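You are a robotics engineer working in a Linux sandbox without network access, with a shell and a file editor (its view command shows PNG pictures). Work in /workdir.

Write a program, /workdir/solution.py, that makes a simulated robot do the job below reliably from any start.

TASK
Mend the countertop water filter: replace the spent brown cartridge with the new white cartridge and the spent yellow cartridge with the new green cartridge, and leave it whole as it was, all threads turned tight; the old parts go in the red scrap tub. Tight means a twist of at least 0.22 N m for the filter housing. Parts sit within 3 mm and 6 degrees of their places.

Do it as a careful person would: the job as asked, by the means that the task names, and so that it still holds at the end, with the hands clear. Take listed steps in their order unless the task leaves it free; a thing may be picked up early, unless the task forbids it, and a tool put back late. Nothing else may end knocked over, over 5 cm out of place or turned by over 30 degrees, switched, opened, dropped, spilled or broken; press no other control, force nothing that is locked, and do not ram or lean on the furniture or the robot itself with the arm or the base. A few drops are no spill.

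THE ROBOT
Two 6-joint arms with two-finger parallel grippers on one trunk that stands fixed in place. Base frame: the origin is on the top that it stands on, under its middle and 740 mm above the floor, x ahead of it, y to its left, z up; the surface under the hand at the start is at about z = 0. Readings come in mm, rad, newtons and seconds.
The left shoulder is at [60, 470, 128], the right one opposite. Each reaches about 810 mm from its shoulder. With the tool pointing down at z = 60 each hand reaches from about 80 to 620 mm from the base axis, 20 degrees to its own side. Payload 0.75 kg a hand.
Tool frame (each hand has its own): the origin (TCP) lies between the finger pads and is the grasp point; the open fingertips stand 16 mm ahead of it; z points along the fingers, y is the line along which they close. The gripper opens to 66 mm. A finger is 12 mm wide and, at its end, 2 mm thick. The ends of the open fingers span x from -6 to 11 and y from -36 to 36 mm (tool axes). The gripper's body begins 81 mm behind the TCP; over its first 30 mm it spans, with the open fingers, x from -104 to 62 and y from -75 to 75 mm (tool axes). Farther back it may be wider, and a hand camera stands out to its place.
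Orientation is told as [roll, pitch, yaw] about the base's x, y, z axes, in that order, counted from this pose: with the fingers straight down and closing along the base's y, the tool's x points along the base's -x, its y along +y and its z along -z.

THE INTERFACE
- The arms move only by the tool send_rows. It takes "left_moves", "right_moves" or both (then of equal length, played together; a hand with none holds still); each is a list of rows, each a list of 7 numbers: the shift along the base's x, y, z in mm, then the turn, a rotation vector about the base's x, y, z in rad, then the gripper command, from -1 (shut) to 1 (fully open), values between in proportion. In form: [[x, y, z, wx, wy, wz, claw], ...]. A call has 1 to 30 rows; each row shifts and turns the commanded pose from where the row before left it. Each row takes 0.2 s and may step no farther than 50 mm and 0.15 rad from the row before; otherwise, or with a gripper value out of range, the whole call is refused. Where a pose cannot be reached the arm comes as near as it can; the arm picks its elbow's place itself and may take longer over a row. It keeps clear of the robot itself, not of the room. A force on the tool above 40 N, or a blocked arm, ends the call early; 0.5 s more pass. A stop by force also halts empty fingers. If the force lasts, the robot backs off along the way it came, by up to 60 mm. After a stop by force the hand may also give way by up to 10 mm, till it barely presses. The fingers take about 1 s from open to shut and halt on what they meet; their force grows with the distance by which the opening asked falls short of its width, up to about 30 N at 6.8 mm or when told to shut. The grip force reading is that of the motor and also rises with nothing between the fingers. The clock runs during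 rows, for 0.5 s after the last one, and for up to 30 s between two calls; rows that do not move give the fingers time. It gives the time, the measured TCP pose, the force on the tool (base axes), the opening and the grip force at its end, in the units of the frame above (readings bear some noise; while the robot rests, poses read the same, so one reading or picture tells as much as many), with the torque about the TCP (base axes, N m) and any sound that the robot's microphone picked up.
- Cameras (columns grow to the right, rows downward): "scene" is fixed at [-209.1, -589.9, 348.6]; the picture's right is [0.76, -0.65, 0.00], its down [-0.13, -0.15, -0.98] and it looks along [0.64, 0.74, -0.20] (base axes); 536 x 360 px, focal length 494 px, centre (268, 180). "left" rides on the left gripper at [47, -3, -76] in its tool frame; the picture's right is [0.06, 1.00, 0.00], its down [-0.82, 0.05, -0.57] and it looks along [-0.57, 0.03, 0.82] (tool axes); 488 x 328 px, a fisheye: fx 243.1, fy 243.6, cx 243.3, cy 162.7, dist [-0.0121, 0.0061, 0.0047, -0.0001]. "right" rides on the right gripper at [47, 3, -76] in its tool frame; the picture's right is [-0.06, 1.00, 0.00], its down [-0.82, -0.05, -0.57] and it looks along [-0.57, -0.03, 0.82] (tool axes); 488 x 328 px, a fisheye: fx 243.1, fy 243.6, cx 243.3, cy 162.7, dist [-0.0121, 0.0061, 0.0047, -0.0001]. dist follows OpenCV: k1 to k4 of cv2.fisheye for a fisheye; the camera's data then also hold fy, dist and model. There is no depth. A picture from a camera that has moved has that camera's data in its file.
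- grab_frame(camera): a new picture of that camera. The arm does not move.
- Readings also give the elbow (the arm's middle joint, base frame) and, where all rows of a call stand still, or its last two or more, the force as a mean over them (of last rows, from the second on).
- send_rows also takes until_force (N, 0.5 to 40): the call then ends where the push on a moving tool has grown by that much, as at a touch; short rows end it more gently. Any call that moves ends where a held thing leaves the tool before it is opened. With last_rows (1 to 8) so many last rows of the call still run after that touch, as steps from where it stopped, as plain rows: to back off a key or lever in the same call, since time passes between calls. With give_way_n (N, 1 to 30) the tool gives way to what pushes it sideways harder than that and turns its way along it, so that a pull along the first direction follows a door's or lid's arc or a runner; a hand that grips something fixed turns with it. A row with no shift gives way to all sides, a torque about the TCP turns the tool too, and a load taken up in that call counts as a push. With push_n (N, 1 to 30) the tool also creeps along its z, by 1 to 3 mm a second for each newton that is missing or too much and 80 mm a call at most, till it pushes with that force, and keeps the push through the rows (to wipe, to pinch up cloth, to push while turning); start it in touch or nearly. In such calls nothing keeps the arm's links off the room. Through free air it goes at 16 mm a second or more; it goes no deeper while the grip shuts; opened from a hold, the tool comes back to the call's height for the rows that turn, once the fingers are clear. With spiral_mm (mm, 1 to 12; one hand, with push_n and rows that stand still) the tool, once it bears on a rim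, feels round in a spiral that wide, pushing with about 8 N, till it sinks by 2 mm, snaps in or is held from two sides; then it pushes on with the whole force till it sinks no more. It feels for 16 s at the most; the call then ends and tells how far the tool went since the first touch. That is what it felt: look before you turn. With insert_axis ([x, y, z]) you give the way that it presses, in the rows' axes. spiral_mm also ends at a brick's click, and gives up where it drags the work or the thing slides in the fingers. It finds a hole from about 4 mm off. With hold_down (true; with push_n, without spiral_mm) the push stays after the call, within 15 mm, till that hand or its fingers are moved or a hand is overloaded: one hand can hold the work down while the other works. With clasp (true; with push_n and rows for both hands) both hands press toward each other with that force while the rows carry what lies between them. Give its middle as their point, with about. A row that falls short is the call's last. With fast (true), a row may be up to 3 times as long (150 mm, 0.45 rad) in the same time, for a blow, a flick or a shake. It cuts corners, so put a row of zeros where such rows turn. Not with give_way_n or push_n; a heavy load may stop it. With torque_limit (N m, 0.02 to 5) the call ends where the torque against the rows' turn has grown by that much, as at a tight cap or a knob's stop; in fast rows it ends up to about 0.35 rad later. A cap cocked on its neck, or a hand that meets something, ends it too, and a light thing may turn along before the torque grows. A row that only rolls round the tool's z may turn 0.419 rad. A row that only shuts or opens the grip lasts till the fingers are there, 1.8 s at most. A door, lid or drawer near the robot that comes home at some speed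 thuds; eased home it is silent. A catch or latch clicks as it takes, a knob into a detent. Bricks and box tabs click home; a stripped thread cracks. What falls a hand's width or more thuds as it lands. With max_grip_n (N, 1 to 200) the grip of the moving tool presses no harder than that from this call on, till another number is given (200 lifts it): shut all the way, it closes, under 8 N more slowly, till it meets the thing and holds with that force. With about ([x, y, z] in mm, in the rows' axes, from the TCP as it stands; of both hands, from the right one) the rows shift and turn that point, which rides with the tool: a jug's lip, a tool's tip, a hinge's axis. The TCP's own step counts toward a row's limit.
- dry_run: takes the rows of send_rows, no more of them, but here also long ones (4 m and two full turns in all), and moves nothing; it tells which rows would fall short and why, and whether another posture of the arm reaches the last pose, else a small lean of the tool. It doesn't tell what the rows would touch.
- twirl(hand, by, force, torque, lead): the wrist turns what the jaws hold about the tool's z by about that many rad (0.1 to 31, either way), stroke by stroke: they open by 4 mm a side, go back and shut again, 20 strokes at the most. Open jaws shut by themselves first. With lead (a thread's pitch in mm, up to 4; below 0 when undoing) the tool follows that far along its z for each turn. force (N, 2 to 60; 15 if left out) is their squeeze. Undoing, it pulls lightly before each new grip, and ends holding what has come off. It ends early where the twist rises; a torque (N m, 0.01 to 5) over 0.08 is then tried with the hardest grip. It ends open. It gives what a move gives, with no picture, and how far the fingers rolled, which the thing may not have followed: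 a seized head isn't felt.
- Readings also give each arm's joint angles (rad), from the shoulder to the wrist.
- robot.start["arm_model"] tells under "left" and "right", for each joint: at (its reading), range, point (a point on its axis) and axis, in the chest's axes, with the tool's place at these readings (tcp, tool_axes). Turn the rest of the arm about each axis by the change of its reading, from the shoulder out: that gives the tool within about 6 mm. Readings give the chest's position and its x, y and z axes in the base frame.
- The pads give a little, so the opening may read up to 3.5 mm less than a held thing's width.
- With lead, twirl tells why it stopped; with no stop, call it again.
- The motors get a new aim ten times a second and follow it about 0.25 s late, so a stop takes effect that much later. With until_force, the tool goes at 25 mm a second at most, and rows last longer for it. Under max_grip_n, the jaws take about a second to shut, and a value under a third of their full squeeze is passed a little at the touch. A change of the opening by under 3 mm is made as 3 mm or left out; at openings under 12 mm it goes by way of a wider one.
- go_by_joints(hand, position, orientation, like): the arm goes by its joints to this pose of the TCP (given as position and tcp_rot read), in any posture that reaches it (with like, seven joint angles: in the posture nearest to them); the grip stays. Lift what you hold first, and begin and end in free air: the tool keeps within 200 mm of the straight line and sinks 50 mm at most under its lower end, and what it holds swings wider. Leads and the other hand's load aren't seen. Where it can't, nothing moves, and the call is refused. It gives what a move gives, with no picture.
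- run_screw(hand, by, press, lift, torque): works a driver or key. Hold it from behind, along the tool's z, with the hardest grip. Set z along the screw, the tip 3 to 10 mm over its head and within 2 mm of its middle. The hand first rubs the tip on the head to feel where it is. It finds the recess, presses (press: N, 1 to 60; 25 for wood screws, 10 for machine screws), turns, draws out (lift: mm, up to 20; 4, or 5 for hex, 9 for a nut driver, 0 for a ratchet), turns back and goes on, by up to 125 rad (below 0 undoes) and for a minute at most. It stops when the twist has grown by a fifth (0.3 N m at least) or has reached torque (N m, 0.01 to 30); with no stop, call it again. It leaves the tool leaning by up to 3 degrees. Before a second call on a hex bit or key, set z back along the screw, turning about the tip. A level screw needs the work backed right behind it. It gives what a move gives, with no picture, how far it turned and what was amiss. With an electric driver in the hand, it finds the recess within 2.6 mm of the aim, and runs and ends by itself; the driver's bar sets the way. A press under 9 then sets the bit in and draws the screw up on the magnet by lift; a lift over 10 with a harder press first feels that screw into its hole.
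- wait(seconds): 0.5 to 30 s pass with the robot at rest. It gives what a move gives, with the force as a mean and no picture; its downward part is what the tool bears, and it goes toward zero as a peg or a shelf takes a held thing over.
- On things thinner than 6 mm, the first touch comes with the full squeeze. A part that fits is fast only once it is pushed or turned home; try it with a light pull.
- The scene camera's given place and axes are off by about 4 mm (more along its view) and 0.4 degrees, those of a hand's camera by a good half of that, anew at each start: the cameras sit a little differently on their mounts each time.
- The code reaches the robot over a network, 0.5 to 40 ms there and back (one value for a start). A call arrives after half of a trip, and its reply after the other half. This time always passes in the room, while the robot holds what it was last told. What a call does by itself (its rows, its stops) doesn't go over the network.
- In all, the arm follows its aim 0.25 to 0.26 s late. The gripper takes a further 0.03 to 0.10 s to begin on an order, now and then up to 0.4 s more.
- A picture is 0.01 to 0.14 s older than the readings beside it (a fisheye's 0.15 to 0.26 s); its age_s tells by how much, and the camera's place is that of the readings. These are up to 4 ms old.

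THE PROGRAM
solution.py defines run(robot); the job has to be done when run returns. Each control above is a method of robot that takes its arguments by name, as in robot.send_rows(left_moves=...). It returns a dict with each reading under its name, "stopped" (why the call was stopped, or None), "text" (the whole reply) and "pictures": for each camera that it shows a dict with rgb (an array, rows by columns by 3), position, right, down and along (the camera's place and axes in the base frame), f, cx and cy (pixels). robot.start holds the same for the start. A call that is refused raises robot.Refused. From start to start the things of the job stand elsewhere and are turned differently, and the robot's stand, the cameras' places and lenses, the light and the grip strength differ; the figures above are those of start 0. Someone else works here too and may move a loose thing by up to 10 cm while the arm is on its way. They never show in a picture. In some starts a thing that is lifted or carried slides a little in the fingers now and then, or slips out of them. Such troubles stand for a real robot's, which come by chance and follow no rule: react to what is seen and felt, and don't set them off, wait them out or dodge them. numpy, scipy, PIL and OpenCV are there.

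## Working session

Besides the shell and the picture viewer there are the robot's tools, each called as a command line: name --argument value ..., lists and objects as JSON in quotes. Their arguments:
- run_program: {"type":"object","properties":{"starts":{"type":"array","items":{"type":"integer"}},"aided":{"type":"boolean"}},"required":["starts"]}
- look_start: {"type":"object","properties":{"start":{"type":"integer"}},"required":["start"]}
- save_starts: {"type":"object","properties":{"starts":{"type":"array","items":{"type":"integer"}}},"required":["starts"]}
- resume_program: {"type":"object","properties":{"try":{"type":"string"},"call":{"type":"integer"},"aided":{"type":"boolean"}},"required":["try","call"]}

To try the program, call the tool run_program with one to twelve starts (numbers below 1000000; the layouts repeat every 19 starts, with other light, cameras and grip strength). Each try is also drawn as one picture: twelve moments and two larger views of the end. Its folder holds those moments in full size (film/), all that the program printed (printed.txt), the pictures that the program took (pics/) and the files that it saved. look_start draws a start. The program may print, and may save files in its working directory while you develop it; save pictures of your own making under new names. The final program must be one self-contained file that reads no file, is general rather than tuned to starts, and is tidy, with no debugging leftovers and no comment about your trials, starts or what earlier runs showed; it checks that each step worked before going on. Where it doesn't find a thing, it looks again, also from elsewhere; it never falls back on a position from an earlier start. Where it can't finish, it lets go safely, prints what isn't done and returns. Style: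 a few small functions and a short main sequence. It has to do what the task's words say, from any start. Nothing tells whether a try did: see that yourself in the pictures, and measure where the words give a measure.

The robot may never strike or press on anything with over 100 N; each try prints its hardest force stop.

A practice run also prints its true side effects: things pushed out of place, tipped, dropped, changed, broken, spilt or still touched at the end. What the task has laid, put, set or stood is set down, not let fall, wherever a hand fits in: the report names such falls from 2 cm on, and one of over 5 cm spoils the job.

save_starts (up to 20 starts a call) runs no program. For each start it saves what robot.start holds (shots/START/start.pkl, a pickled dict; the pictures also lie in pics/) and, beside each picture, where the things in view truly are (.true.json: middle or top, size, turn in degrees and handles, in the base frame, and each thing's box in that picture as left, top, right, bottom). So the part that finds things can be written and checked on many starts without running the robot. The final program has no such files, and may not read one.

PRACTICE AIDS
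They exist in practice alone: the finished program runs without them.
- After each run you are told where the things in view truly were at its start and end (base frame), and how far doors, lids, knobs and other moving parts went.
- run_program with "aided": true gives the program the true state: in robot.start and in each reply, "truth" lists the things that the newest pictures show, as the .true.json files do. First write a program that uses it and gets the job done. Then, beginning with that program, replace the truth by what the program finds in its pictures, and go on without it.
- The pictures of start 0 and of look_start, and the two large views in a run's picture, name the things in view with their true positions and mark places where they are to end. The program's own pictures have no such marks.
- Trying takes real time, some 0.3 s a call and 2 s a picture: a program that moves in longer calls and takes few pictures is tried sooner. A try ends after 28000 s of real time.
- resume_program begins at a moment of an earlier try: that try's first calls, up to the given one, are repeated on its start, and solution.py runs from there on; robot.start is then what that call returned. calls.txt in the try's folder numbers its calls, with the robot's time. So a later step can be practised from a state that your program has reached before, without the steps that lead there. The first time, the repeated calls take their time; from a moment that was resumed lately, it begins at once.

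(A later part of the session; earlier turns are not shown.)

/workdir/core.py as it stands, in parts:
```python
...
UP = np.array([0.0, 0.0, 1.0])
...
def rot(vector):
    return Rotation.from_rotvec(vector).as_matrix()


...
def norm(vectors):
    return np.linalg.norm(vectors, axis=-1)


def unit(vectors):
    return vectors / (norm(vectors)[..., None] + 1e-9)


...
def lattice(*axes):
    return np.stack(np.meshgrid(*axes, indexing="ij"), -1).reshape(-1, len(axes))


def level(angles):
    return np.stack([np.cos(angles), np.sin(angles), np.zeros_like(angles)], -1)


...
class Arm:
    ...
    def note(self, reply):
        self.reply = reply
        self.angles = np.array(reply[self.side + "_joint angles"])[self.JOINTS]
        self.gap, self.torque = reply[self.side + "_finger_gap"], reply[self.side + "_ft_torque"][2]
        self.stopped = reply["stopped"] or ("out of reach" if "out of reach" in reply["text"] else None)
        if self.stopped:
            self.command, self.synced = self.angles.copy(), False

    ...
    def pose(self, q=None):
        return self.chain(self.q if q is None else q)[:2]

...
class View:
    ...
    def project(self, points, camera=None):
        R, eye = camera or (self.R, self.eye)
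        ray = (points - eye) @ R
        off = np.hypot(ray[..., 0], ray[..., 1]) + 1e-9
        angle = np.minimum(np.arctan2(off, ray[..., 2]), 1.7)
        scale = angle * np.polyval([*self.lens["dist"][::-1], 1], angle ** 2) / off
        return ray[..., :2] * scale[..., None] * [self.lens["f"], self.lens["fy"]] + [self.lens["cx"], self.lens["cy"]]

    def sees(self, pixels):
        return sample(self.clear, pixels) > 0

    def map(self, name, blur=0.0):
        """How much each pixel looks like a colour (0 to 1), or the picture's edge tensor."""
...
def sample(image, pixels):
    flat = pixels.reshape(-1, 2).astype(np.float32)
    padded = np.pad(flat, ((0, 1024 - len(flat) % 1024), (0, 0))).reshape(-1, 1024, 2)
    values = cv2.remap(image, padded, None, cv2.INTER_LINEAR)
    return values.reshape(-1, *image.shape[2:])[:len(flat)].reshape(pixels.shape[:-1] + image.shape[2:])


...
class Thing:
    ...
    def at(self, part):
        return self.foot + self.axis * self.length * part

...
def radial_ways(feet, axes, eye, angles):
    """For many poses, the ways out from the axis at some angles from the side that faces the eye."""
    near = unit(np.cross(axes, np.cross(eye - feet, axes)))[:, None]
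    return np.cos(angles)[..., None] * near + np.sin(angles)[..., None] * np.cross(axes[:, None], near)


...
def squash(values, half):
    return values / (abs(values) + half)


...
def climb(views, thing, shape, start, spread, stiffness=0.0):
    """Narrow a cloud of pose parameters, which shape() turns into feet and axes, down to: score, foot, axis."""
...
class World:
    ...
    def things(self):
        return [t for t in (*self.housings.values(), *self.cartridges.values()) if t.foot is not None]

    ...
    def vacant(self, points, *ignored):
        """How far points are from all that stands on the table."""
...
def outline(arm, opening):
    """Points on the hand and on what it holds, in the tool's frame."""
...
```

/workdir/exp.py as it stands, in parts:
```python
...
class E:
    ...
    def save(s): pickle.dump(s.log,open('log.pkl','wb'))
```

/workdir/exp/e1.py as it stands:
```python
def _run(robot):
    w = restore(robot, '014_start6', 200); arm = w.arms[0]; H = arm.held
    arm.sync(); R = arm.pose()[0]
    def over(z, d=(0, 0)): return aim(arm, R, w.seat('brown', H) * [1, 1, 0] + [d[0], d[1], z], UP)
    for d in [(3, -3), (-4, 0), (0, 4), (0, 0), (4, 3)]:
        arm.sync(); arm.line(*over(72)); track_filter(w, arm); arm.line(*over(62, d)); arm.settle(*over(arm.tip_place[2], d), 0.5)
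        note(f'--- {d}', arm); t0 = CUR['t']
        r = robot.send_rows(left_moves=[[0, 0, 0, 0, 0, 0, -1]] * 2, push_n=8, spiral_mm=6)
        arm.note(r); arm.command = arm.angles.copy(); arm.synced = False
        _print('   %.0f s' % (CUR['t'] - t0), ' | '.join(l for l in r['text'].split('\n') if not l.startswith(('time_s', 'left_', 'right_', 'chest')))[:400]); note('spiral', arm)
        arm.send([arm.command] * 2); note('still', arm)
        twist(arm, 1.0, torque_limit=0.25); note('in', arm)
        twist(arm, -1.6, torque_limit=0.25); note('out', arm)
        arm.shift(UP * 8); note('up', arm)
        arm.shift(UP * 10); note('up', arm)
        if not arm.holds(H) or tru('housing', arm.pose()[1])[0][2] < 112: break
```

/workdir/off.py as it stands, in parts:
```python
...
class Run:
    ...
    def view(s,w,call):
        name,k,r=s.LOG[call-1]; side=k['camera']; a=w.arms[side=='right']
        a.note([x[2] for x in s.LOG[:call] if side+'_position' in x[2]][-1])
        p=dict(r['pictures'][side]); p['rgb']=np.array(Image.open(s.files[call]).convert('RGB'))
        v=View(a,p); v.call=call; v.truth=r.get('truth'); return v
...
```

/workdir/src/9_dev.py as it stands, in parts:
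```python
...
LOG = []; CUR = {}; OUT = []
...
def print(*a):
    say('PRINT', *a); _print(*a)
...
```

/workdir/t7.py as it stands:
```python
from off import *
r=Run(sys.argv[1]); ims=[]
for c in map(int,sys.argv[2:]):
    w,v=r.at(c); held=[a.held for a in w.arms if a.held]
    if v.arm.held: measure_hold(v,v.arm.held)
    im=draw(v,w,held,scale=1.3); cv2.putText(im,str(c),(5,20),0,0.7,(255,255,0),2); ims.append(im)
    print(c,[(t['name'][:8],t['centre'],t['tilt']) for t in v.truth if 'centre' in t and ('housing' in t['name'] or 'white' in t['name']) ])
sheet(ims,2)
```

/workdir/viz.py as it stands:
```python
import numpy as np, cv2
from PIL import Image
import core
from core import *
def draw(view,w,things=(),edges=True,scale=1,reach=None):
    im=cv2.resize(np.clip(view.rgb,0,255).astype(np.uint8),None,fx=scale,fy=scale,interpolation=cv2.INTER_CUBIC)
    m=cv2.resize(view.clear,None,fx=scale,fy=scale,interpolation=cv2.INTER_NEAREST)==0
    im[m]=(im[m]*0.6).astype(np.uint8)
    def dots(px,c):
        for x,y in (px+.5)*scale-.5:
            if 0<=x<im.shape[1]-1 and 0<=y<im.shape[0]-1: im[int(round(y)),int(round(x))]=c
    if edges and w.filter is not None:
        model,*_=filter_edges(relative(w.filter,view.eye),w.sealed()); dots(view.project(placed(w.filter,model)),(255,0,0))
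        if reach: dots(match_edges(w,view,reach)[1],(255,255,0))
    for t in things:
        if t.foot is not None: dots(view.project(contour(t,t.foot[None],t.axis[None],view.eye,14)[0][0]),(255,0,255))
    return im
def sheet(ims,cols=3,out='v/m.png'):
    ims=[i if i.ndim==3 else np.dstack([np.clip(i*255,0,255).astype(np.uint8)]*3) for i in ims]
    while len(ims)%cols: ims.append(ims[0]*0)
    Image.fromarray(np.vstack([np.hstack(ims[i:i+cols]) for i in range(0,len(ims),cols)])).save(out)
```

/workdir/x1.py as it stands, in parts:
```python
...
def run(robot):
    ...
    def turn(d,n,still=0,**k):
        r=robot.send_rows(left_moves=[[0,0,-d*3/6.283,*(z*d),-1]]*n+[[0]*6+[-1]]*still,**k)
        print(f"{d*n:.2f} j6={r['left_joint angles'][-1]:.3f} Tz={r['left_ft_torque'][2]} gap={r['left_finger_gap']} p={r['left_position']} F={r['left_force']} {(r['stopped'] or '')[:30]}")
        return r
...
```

```bash
cd /workdir && cat off.py | head -40; python3 t7.py 024_start2 254 850 193 855 | cut -c1-200
```

```text
import pickle,glob,sys,time,numpy as np,cv2
from viz import *
np.set_printoptions(precision=1,suppress=True,linewidth=200)
class Fake: Refused=KeyError
class Run:
    def __init__(s,name):
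        s.dir=sorted(glob.glob(f'runs/{name}*'))[0] if not name.startswith('runs') else name
        s.start,s.LOG,s.SNAP=pickle.load(open(s.dir+'/log.pkl','rb')); s.looks=[x for x in s.SNAP if x['kind']=='look']
        files=sorted((f for f in glob.glob(s.dir+'/pics/*.png') if not f.split('/')[-1].startswith('000')),key=lambda f:int(f.split('/')[-1].split('_')[0]))
        s.files=dict(zip([i+1 for i,x in enumerate(s.LOG) if x[0]=='grab_frame'],files))
    def world(s,snap=None):
        rb=Fake(); rb.start=s.start; w=World(rb)
        if snap:
            w.filter,w.tub,w.back=snap['filter'],snap['tub'],snap['back']
            for t in (*w.housings.values(),*w.cartridges.values()): t.foot,t.axis,t.socket,t.in_hand,t.lost,t.rise=snap['things'][t.name]
            for a,c,h in zip(w.arms,snap['cal'],snap['held']): a.calibration=c.copy(); a.held=h and s.thing(w,h)
        return w
    def thing(s,w,name): return [t for t in (*w.housings.values(),*w.cartridges.values()) if t.name==name][0]
    def view(s,w,call):
        name,k,r=s.LOG[call-1]; side=k['camera']; a=w.arms[side=='right']
        a.note([x[2] for x in s.LOG[:call] if side+'_position' in x[2]][-1])
        p=dict(r['pictures'][side]); p['rgb']=np.array(Image.open(s.files[call]).convert('RGB'))
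        v=View(a,p); v.call=call; v.truth=r.get('truth'); return v
    def at(s,call):
        sn=[x for x in s.looks if x['call']==call][0]; w=s.world(sn); return w,s.view(w,call)
    def survey(s):
        w=s.world(); return w,[s.view(w,x['call']) for x in s.looks[:20]]
def truth(views):
    T={}
    for v in views: T.update({t['name']:t for t in v.truth or [] if 'centre' in t})
    return T
254 [('white ca', [199.0, 16.0, 86.0], 0), ('filter h', [200.0, 16.0, 98.0], 0), ('filter h', [200.0, -69.0, 98.0], 0), ('filter h', [47.0, -155.0, 95.0], 1)]
850 [('white ca', [199.0, 16.0, 86.0], 0), ('filter h', [200.0, 16.0, 98.0], 0), ('filter h', [200.0, -69.0, 98.0], 0), ('filter h', [198.0, -155.0, 176.0], 1)]
193 [('white ca', [199.0, 15.0, 86.0], 0), ('filter h', [199.0, 18.0, 123.0], 1), ('filter h', [200.0, -70.0, 98.0], 0), ('filter h', [200.0, -155.0, 98.0], 0)]
855 [('white ca', [199.0, 16.0, 86.0], 0), ('filter h', [200.0, 16.0, 98.0], 0), ('filter h', [200.0, -69.0, 98.0], 0), ('filter h', [204.0, -152.0, 110.0], 0)]
```

View /workdir/v/m.png

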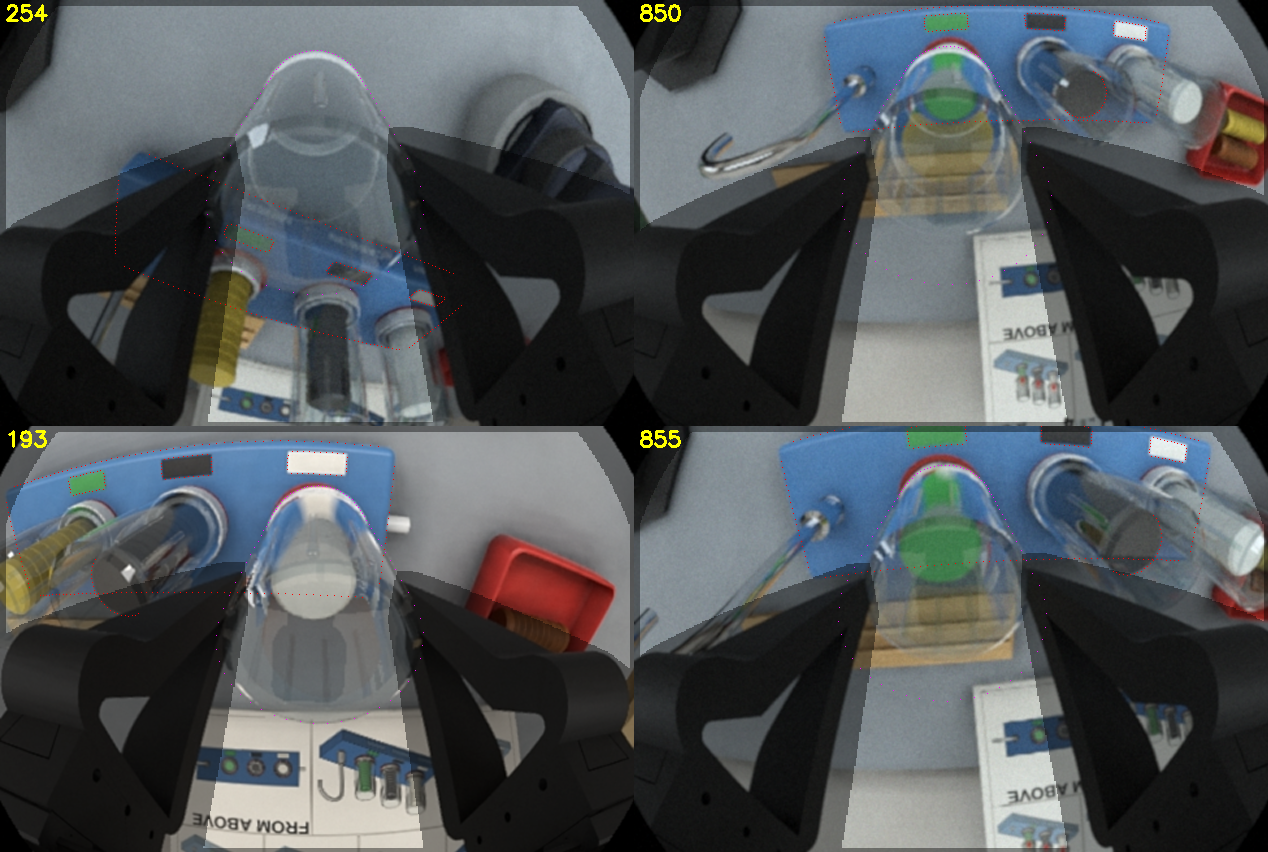

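```bash
cd /workdir && cat > bs.py <<'EOF'
# benchmark: slide along the axis
from off import *
import core,os
def load():
    if os.path.exists('bs.pkl'): return pickle.load(open('bs.pkl','rb'))
    out=[]
    for d in sorted(glob.glob('runs/018_*')+glob.glob('runs/024_*')):
        r=Run(d); n={}
        for sn in r.looks:
            h=sn['held'][sn['side']=='right']
            if not h: continue
            k=(h,sn['side']); n[k]=n.get(k,0)+1
            if n[k]>(10 if 'housing' in h else 3): continue
            w,v=r.at(sn['call']); t=v.arm.held
            T=[x for x in v.truth or [] if (t.colour or 'housing') in x['name'] and 'centre' in x]
            if not T: continue
            R,p=v.arm.pose(); mid=p+R@(t.in_hand[0]+t.in_hand[1]*t.length/2)
            T=min(T,key=lambda x:norm(x['centre']-mid)); v.arm.robot=None; v.rgb=v.rgb.astype(np.uint8)
            if norm(T['centre']-mid)>35: continue
            out.append((d[5:],sn['call'],v,t.in_hand,t,T))
    pickle.dump(out,open('bs.pkl','wb')); return out
def prof(i):
    d,c,v,h,t,T=DATA[i]; v.rgb=v.rgb.astype(np.float32); v.maps={}
    R,p=v.arm.pose(); axis=np.array([0,0,-1.]); res=[]
    for slide in range(-12,29,4):
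        def shape(x):
            axes=rot(np.outer(x[:,2],[0,1,0]))@axis
            return (np.c_[x[:,:2],0*x[:,0]]-axes*(97+slide))@R.T+p, axes@R.T
        res.append(climb([v],t,shape,np.zeros(3),(1.5,.8,.03),0.008)[0])
    v.maps={}
    return res,(T['centre']-p)@R[:,2]+56-97
if __name__=='__main__':
    from multiprocessing import Pool
    DATA=load(); idx=[i for i,x in enumerate(DATA) if not x[4].colour and x[3][1][2]<-.95]
    R=Pool(2).map(prof,idx); np.set_printoptions(precision=2)
    for i,(r,tr) in zip(idx,R):
        best=-12+4*np.argmax(r)
        if abs(best-tr)>4.5 or tr>8: print(DATA[i][0],DATA[i][1],'true %.0f best %d'%(tr,best),np.array(r))
    print(len(idx))
EOF
time python3 bs.py
```

```text
018_start1 189 true -2 best -8 [0.66 0.69 0.64 0.68 0.67 0.59 0.63 0.64 0.62 0.63 0.61]
018_start1 257 true -1 best -12 [0.69 0.68 0.64 0.65 0.65 0.64 0.6  0.59 0.58 0.59 0.58]
018_start1 395 true -1 best 4 [0.66 0.65 0.65 0.66 0.68 0.61 0.6  0.59 0.6  0.64 0.59]
018_start1 400 true -2 best 4 [0.7  0.66 0.71 0.71 0.72 0.69 0.67 0.65 0.66 0.66 0.66]
018_start2 179 true 2 best -4 [0.72 0.72 0.75 0.72 0.74 0.7  0.66 0.64 0.61 0.61 0.62]
018_start6 203 true -3 best -8 [0.72 0.75 0.74 0.71 0.7  0.67 0.65 0.65 0.63 0.65 0.65]
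018_start6 460 true 1 best 8 [0.73 0.75 0.75 0.82 0.79 0.82 0.77 0.77 0.79 0.78 0.76]
018_start8 184 true -0 best -12 [0.64 0.59 0.6  0.61 0.61 0.62 0.6  0.6  0.58 0.58 0.6 ]
018_start8 189 true -0 best -12 [0.76 0.71 0.72 0.74 0.73 0.69 0.66 0.66 0.65 0.64 0.64]
018_start8 364 true -0 best -12 [0.7  0.66 0.64 0.68 0.68 0.65 0.61 0.6  0.63 0.62 0.61]
018_start8 369 true 0 best -8 [0.72 0.73 0.7  0.73 0.72 0.71 0.67 0.65 0.66 0.68 0.67]
018_start8 388 true 2 best 8 [0.74 0.74 0.75 0.82 0.78 0.82 0.77 0.76 0.75 0.76 0.77]
018_start8 396 true 1 best 8 [0.77 0.76 0.78 0.82 0.79 0.84 0.78 0.79 0.78 0.8  0.77]
018_start9 279 true -5 best 4 [0.69 0.7  0.77 0.77 0.78 0.73 0.7  0.7  0.7  0.7  0.68]
018_start9 432 true -2 best 4 [0.78 0.78 0.83 0.8  0.84 0.8  0.8  0.76 0.77 0.76 0.74]
024_start10 101 true 5 best 0 [0.66 0.66 0.67 0.69 0.65 0.67 0.66 0.64 0.62 0.61 0.62]
024_start10 185 true -0 best -12 [0.68 0.65 0.67 0.63 0.6  0.63 0.65 0.61 0.61 0.61 0.61]
024_start10 257 true -6 best -12 [0.77 0.71 0.76 0.73 0.73 0.71 0.7  0.7  0.67 0.69 0.69]
024_start11 263 true -0 best -12 [0.68 0.66 0.65 0.68 0.64 0.66 0.62 0.62 0.62 0.62 0.62]
024_start11 272 true 1 best -8 [0.76 0.78 0.72 0.78 0.76 0.77 0.73 0.71 0.69 0.69 0.66]
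024_start11 332 true -5 best 4 [0.69 0.71 0.74 0.75 0.75 0.69 0.69 0.7  0.69 0.68 0.71]
024_start11 476 true -3 best -8 [0.66 0.69 0.68 0.68 0.68 0.64 0.68 0.65 0.64 0.64 0.62]
024_start11 481 true -4 best 4 [0.75 0.76 0.8  0.78 0.82 0.77 0.77 0.78 0.77 0.77 0.76]
024_start12 276 true -5 best -12 [0.7  0.67 0.69 0.67 0.63 0.63 0.61 0.61 0.64 0.61 0.59]
024_start13 182 true -1 best -12 [0.68 0.66 0.67 0.67 0.66 0.62 0.6  0.59 0.6  0.58 0.58]
024_start13 186 true 2 best -8 [0.71 0.74 0.7  0.73 0.74 0.7  0.68 0.69 0.71 0.68 0.67]
024_start13 189 true 2 best -4 [0.77 0.79 0.81 0.8  0.77 0.78 0.74 0.72 0.72 0.7  0.69]
024_start13 394 true -1 best 20 [0.75 0.75 0.77 0.78 0.79 0.79 0.78 0.76 0.8  0.79 0.77]
024_start14 263 true -6 best 0 [0.72 0.71 0.76 0.78 0.74 0.7  0.7  0.69 0.69 0.69 0.67]
024_start17 103 true 1 best -12 [0.69 0.65 0.64 0.64 0.68 0.66 0.63 0.61 0.61 0.62 0.63]
024_start17 196 true 1 best -12 [0.73 0.7  0.67 0.72 0.73 0.69 0.65 0.69 0.66 0.64 0.62]
024_start2 105 true -2 best -12 [0.7  0.67 0.66 0.7  0.66 0.65 0.62 0.63 0.63 0.64 0.62]
024_start2 183 true 1 best -12 [0.71 0.68 0.66 0.7  0.69 0.68 0.61 0.6  0.61 0.62 0.61]
024_start2 188 true 1 best -4 [0.66 0.69 0.71 0.7  0.71 0.69 0.66 0.65 0.63 0.61 0.62]
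024_start2 845 true 23 best 20 [0.5  0.56 0.61 0.62 0.61 0.61 0.62 0.63 0.65 0.62 0.59]
024_start2 850 true 25 best 24 [0.64 0.66 0.71 0.75 0.74 0.76 0.76 0.77 0.77 0.8  0.78]
024_start2 855 true 24 best 24 [0.61 0.64 0.67 0.69 0.71 0.74 0.74 0.73 0.76 0.78 0.75]
024_start2 866 true 22 best 20 [0.37 0.36 0.34 0.38 0.4  0.39 0.65 0.73 0.76 0.75 0.76]
024_start2 872 true 21 best 20 [0.52 0.64 0.65 0.71 0.7  0.73 0.74 0.74 0.8  0.79 0.77]
024_start2 885 true 18 best 28 [0.36 0.37 0.38 0.36 0.36 0.37 0.38 0.38 0.39 0.38 0.4 ]
024_start2 891 true 18 best 28 [0.48 0.47 0.6  0.52 0.6  0.62 0.66 0.69 0.7  0.7  0.76]
024_start2 902 true 24 best 28 [0.31 0.32 0.34 0.31 0.32 0.3  0.31 0.31 0.32 0.32 0.34]
124
real	0m26.130s
user	0m45.289s
sys	0m1.206s
```

```bash
cd /workdir && cat > t22.py <<'EOF'
from off import *
DATA=pickle.load(open('bs.pkl','rb'))
want=[('024_start2',845),('024_start2',850),('024_start2',183),('024_start2',105),('018_start8',184),('024_start13',394),('024_start17',103),('018_start1',257),('024_start11',263),('018_start6',460)]
ims=[]
for d,c,v,h,t,T in DATA:
    if (d,c) in want:
        im=v.rgb[10:290,150:350].astype(np.float32); g=np.log(im+20); g=g-cv2.GaussianBlur(g,(0,0),12)
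        im=np.clip(128+g*330,0,255).astype(np.uint8); im=cv2.resize(im,None,fx=1.5,fy=1.5,interpolation=cv2.INTER_CUBIC)
        R,p=v.arm.pose(); s=(T['centre']-p)@R[:,2]+56-97
        for q in v.project(p+(27*level(np.linspace(0,6.28,17))+UP*(s-15))@R.T):
            cv2.circle(im,(int((q[0]-150)*1.5),int((q[1]-10)*1.5)),1,(255,0,0),-1)
        cv2.putText(im,f'{d[4:]} {c} {s:.0f}',(5,15),0,0.5,(255,255,0),1); ims.append(im)
Image.fromarray(np.vstack([np.hstack(ims[:5]),np.hstack(ims[5:10])])).save('v/m.png')
EOF
python3 t22.py
```

```text
(no output)
```

View /workdir/v/m.png

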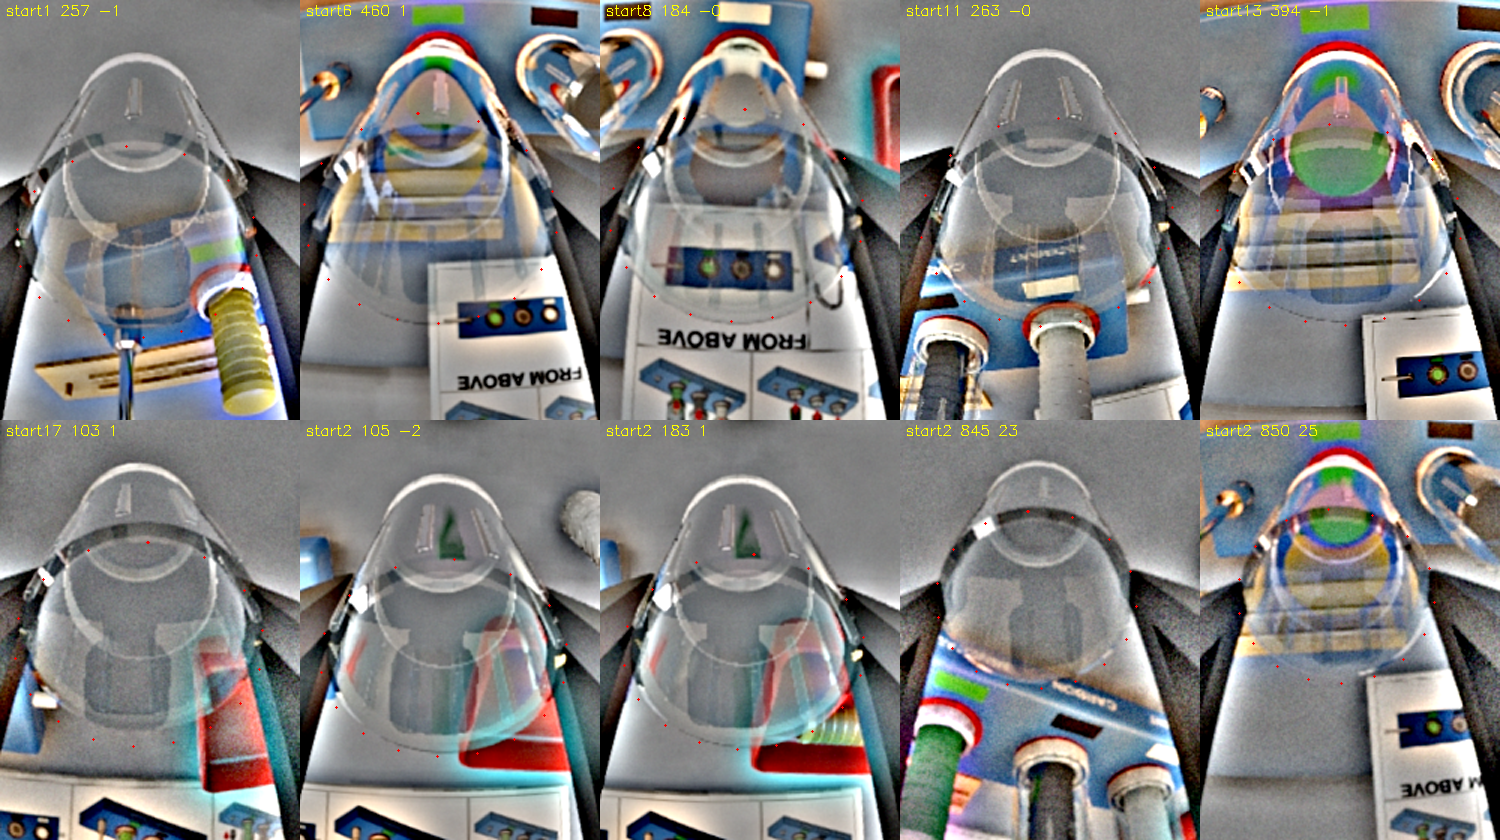

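```bash
cd /workdir && cat > bl.py <<'EOF'
from off import *
import core
DATA=[x for x in pickle.load(open('bs.pkl','rb')) if not x[4].colour and x[3][1][2]<-.95 and not (x[0]=='024_start2' and x[1]>860)]
S=np.arange(-12,29,0.5)
def edge(view,points,along,blur,half):
    pixels=view.project(points); tangents=unit(view.project(points+along)-pixels)
    tensor,tx,ty=sample(view.map('edges',blur),pixels),tangents[...,0],tangents[...,1]
    lw=tensor[...,0]*tx*tx+2*tensor[...,1]*tx*ty+tensor[...,2]*ty*ty; cw=tensor[...,0]+tensor[...,2]-lw
    return squash(np.maximum(np.sqrt(abs(cw))-1.5*np.sqrt(abs(lw)),0),half)*view.sees(pixels)
def terms(v):
    R,p=v.arm.pose(); G=lattice(np.arange(-5,5.1,.5),[-1,0,1],S-15); tops=G@R.T+p; axes=np.tile(-R[:,2],(len(G),1))
    out=radial_ways(tops,axes,v.eye,np.linspace(-1.0,1.0,15))
    gl=v.map('glow',0.5)
    o,b,i=(sample(gl,v.project(tops[:,None]+r*out+h*axes[:,None])) for r,h in ((27,-7),(26,-1),(22.5,0)))
    near=squash(np.minimum(o,i)-b,0.08).mean(1); near2=squash((o+i)/2-b,0.08).mean(1)
    out=radial_ways(tops,axes,v.eye,np.pi+np.linspace(-1.0,1.0,25))
    far=edge(v,tops[:,None]+26.6*out-1.0*axes[:,None],np.cross(axes[:,None],out),0.5,0.008).mean(1)
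    return G,near,near2,far
def job(k):
    d,c,v,h,t,T=DATA[k]; v.rgb=v.rgb.astype(np.float32); v.maps={}; R,p=v.arm.pose()
    return terms(v),(T['centre']-p)@R[:,2]+56-97
if __name__=='__main__':
    from multiprocessing import Pool
    Rs=Pool(2).map(job,range(len(DATA)))
    for nm,f in dict(near=lambda a,b,c:a,near2=lambda a,b,c:b,far=lambda a,b,c:c,both=lambda a,b,c:a+c,both2=lambda a,b,c:b+c,both3=lambda a,b,c:b+2*c).items():
        e=[];X=[];M=[]
        for (G,a,b,c),tr in Rs:
            s=f(a,b,c)-0.003*G[:,0]**2; k=s.argmax(); e.append(G[k,2]+15-tr); X.append(G[k,0]); M.append(s[k]-s[abs(G[:,2]-G[k,2])>8].max())
        e=np.array(e); print(nm,'med %.1f mad %.1f >5: %d >8: %d'%(np.median(e),np.median(abs(e-np.median(e))),(abs(e-np.median(e))>5).sum(),(abs(e-np.median(e))>8).sum()),'x',np.percentile(X,[10,50,90]),'margin',(np.percentile(M,[5,25,50])*100).round())
    print([(DATA[k][0][4:],DATA[k][1],round(x)) for k,x in enumerate(e) if abs(x-np.median(e))>5], len(e))
EOF
time python3 bl.py
```

```text
near med 1.0 mad 8.1 >5: 83 >8: 60 x [-3.5  0.   2.5] margin [1. 3. 7.]
near2 med -0.8 mad 5.4 >5: 66 >8: 36 x [-2.5  0.   3.1] margin [0. 2. 5.]
far med 1.2 mad 1.5 >5: 13 >8: 5 x [-3.  -0.5  1. ] margin [ 2.  6. 13.]
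both med 1.4 mad 2.3 >5: 29 >8: 11 x [-4.  -0.5  3. ] margin [ 2.  9. 18.]
both2 med 1.0 mad 1.8 >5: 19 >8: 10 x [-3.   0.   3.5] margin [ 3. 10. 20.]
both3 med 1.1 mad 1.6 >5: 14 >8: 6 x [-3.1 -0.5  3. ] margin [ 5. 21. 33.]
[('start1', 395, 7), ('start6', 198, 7), ('start6', 203, 23), ('start8', 364, 10), ('start8', 369, 10), ('start8', 373, 12), ('start9', 422, 9), ('start10', 96, 6), ('start10', 465, 6), ('start10', 474, 20), ('start11', 338, 8), ('start11', 476, 8), ('start12', 204, 9), ('start13', 189, 8)] 119
real	0m5.008s
user	0m8.432s
sys	0m0.989s
```

```bash
cd /workdir && cat > bl2.py <<'EOF'
from bl import *
import bl
def job(k):
    d,c,v,h,t,T=DATA[k]; v.rgb=v.rgb.astype(np.float32); v.maps={}; R,p=v.arm.pose()
    G=lattice(np.arange(-5,5.1,.5),[-1,0,1],S-15); tops=G@R.T+p; axes=np.tile(-R[:,2],(len(G),1)); res={}
    def arc(mid,span,r,h,n=25,blur=0.5,half=0.008):
        out=radial_ways(tops,axes,v.eye,mid+np.linspace(-span,span,n))
        return edge(v,tops[:,None]+r*out+h*axes[:,None],np.cross(axes[:,None],out),blur,half).mean(1)
    res['f1']=arc(np.pi,1.0,26.6,-1); res['f13']=arc(np.pi,1.3,26.6,-1); res['f1h']=arc(np.pi,1.0,26.6,-1,half=0.004); res['f1b']=arc(np.pi,1.0,26.6,-1,blur=1.0)
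    k=(res['f1']-0.003*G[:,0]**2).argmax()
    out=radial_ways(tops[[k]],axes[[k]],v.eye,np.linspace(-.9,.9,15))[0]
    prof=np.array([sample(v.map('glow'),v.project(tops[k]+r*out)).mean() for r in np.arange(21,32,.5)])
    gl=v.map('glow',0.5); out=radial_ways(tops,axes,v.eye,np.linspace(-1.0,1.0,15))
    for r0 in (25,26,27,28):
        o,b,i=(sample(gl,v.project(tops[:,None]+r*out)) for r in (r0+2.2,r0,r0-2.2)); res['n%d'%r0]=squash((o+i)/2-b,0.08).mean(1)
    return G,res,prof-prof.mean(),(T['centre']-p)@R[:,2]+56-97
if __name__=='__main__':
    from multiprocessing import Pool
    Rs=Pool(2).map(job,range(len(DATA))); print((np.median([r[2] for r in Rs],0)*100).round())
    for ex in ['f1','f13','f1h','f1b']+['f1+%.1f*n%d'%(w,r) for r in (25,26,27,28) for w in (.3,.6)]:
        e=[];M=[]
        for G,res,_,tr in Rs:
            s=eval(ex,{},res)-0.003*G[:,0]**2; k=s.argmax(); e.append(G[k,2]+15-tr); M.append(s[k]-s[abs(G[:,2]-G[k,2])>8].max())
        e=np.array(e); print(ex,'med %.1f mad %.1f >5: %d >8: %d'%(np.median(e),np.median(abs(e-np.median(e))),(abs(e-np.median(e))>5).sum(),(abs(e-np.median(e))>8).sum()),'margin',(np.percentile(M,[5,25,50])*100).round())
EOF
python3 bl2.py
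```

```text
[ 4.  6.  7.  7.  7.  6.  5.  4.  2. -0. -1. -3. -6. -6. -6. -6. -6. -5. -5. -3. -2.  1.]
f1 med 1.2 mad 1.5 >5: 13 >8: 5 margin [ 2.  6. 13.]
f13 med 2.2 mad 1.8 >5: 11 >8: 0 margin [ 2.  7. 13.]
f1h med 1.4 mad 1.6 >5: 14 >8: 4 margin [ 2.  6. 14.]
f1b med 1.5 mad 1.7 >5: 15 >8: 8 margin [ 1.  5. 11.]
f1+0.3*n25 med 0.5 mad 1.6 >5: 21 >8: 9 margin [ 1.  8. 14.]
f1+0.6*n25 med 0.2 mad 1.4 >5: 20 >8: 10 margin [ 2.  7. 14.]
f1+0.3*n26 med 1.4 mad 1.5 >5: 17 >8: 8 margin [ 2.  8. 14.]
f1+0.6*n26 med 1.2 mad 1.5 >5: 16 >8: 10 margin [ 3.  9. 15.]
f1+0.3*n27 med 1.7 mad 1.3 >5: 8 >8: 2 margin [ 3. 10. 15.]
f1+0.6*n27 med 1.7 mad 1.6 >5: 14 >8: 7 margin [ 3.  9. 17.]
f1+0.3*n28 med 2.3 mad 1.4 >5: 9 >8: 3 margin [ 2.  8. 14.]
f1+0.6*n28 med 2.7 mad 1.5 >5: 14 >8: 7 margin [ 1.  6. 14.]
```

```bash
cd /workdir && cat > t23.py <<'EOF'
import pickle,sys,glob
st,L,SN=pickle.load(open(glob.glob('runs/'+sys.argv[1]+'*')[0]+'/log.pkl','rb')); last=None
for i,(n,k,r) in enumerate(L):
    for t in r.get('truth') or []:
        if sys.argv[2] in t['name'] and 'centre' in t and (t['centre'],t['yaw'])!=last: last=(t['centre'],t['yaw']); print(i+1,r.get('time_s'),t['name'],last,t['tilt'])
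EOF
python3 t23.py 024_start10 tub; python3 t7.py 024_start10 289 296 310 319 >/dev/null; grep -n '>> \(discard\|pick\|insert\)' runs/024_start10/trace.txt | head -8
```

```text
1 0.8 red scrap tub ([307.0, 211.0, 20.0], -85.0) 0
293 492.6 red scrap tub ([273.0, 210.0, 20.0], -69.0) 0
297 500.9 red scrap tub ([274.0, 210.0, 20.0], -69.0) 0
304 510.3 red scrap tub ([274.0, 209.0, 20.0], -69.0) 0
86:[110 t=183] >> discard brown cartridge
88:[110 t=183] >> pick left brown cartridge
114:[135 t=220] >> insert left white cartridge brown
116:[135 t=220] >> pick left white cartridge
151:[167 t=260] >> pick left housing of the brown cartridge
252:[267 t=438] >> discard yellow cartridge
254:[267 t=438] >> pick left yellow cartridge
280:[291 t=485] >> discard yellow cartridge
```

View /workdir/v/m.png

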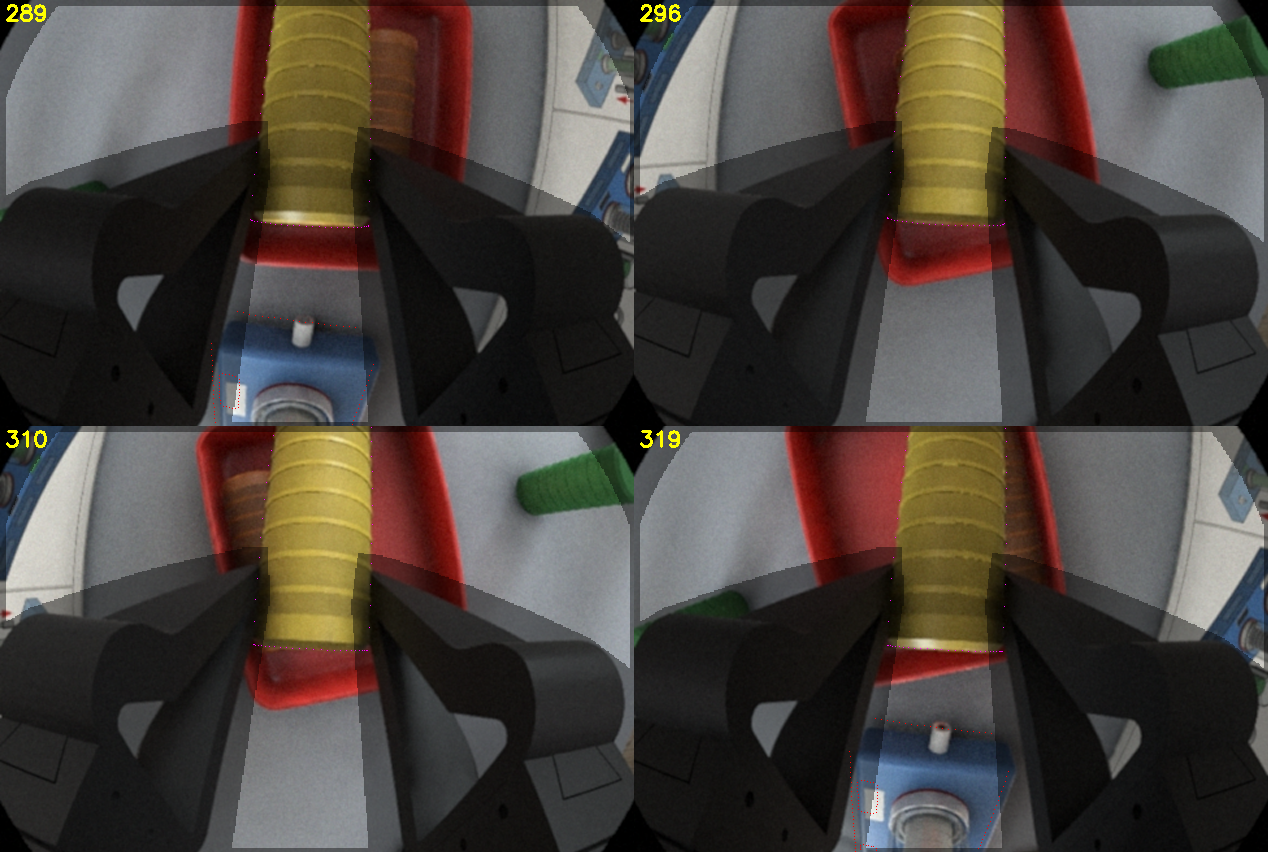

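```bash
cd /workdir && cat > t24.py <<'EOF'
from off import *
r=Run('024_start10'); w,v=r.at(289); a=w.arms[0]
for c in (287,290,291,292,293):
    n,k,rep=r.LOG[c-1]; a.note(rep); R,p=a.pose(); print(c,n,len(k.get('left_moves',[])),p,R[:,2].round(2),rep['left_force'],rep['left_ft_torque'],rep['text'][-260:].replace('\n','|') if c==290 else '')
    if c==290:
        pts=outline(a,30.5)@R.T+p; d=w.vacant(pts); 
        for i in np.argsort(d)[:4]: print('   ',outline(a,30.5)[i],pts[i],d[i].round())
print(np.cumsum(np.array(r.LOG[289][1]['left_moves'])[:,2]))
for t in w.things(): print(t.name,t.foot,t.axis)
print([ (t['name'],t['centre'],t['yaw']) for t in v.truth if 'brown' in t['name']], w.tub)
EOF
python3 t24.py; grep -n 'tub' runs/024_start10/trace.txt | head -3 >/dev/null; python3 - <<'EOF'
import json,glob
for f in glob.glob('/workdir/shots/10/*scene*.true.json')+glob.glob('/workdir/shots/10/pics/*scene*.true.json'):
    for t in json.load(open(f)) if isinstance(json.load(open(f)),list) else json.load(open(f))['things']:
        if 'tub' in t['name']: print(t)
EOF
```

```text
287 send_rows 16 [283.6 183.8 109.4] [-0.   0.4 -0.9] [1.2, -1.1, 2.1] [0.06, 0.01, -0.11] 
290 send_rows 14 [287.4 182.2  83.3] [-0.   0.3 -0.9] [-3.6, 5.8, -2.2] [-0.13, -0.05, -0.19] es: [[1.0, -0.0001, 0.0], [0.0001, 1.0, 0.0], [0.0, 0.0, 1.0]]|stops so far: 1, the hardest at 60 N|stopped in row 10 (left hand): the force on the tool passed its limit at 60 N (the readings are from after the stop); the commanded pose is now the measured one
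    [-104.    0. -111.] [296.9  47.9 154. ] 0.0
    [-104.  -25. -111.] [272.   45.9 153.6] 4.0
    [-104.    0.  -81.] [296.6  57.7 125.7] 10.0
    [-104.  -25.  -81.] [271.7  55.7 125.3] 12.0
291 send_rows 2 [287.2 182.5  83.4] [-0.   0.3 -0.9] [-2.2, 5.7, -0.6] [-0.07, -0.06, -0.13] 
292 go_by_joints 0 [287.2 182.5  83.4] [-0.   0.3 -0.9] [0.2, -0.6, -0.7] [0.03, 0.13, -0.04] 
293 send_rows 30 [274.7 217.6 101. ] [-0.1 -0.2 -1. ] [5.5, -6.9, -1.0] [0.03, -0.12, -0.12] 
[ -5.  -10.  -15.6 -21.9 -28.9 -36.4 -44.1 -51.2 -58.2 -64.5 -70.1 -75.1 -79.7 -79.7]
housing of the yellow cartridge [ 142.9 -157.2    0. ] [0. 0. 1.]
housing of the black cartridge [291.6 -63.6  42. ] [0. 0. 1.]
housing of the brown cartridge [291.3  21.4  42. ] [0. 0. 1.]
yellow cartridge [ 301.7 -152.9   72.7] [-0.1  0.   1. ]
black cartridge [291.6 -63.6  38. ] [0. 0. 1.]
brown cartridge [315.1 261.3  20.5] [ 0.1 -1.  -0. ]
white cartridge [291.3  21.4  38. ] [0. 0. 1.]
green cartridge [129.1 135.3   0. ] [0. 0. 1.]
[('spent brown cartridge', [325.0, 215.0, 20.0], -175.0)] [298.  210.   -1.5]
{'name': 'red scrap tub', 'top': [307.0, 211.0, 4.0], 'size': [152.0, 117.0], 'yaw': -85.0}
{'name': 'red scrap tub', 'centre': [307.0, 211.0, 20.0], 'size': [160.0, 125.0, 40.0], 'yaw': -85.0, 'tilt': 0, 'foot_top_z': [0.0, 40.0], 'box': [152, 230, 241, 274]}
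```

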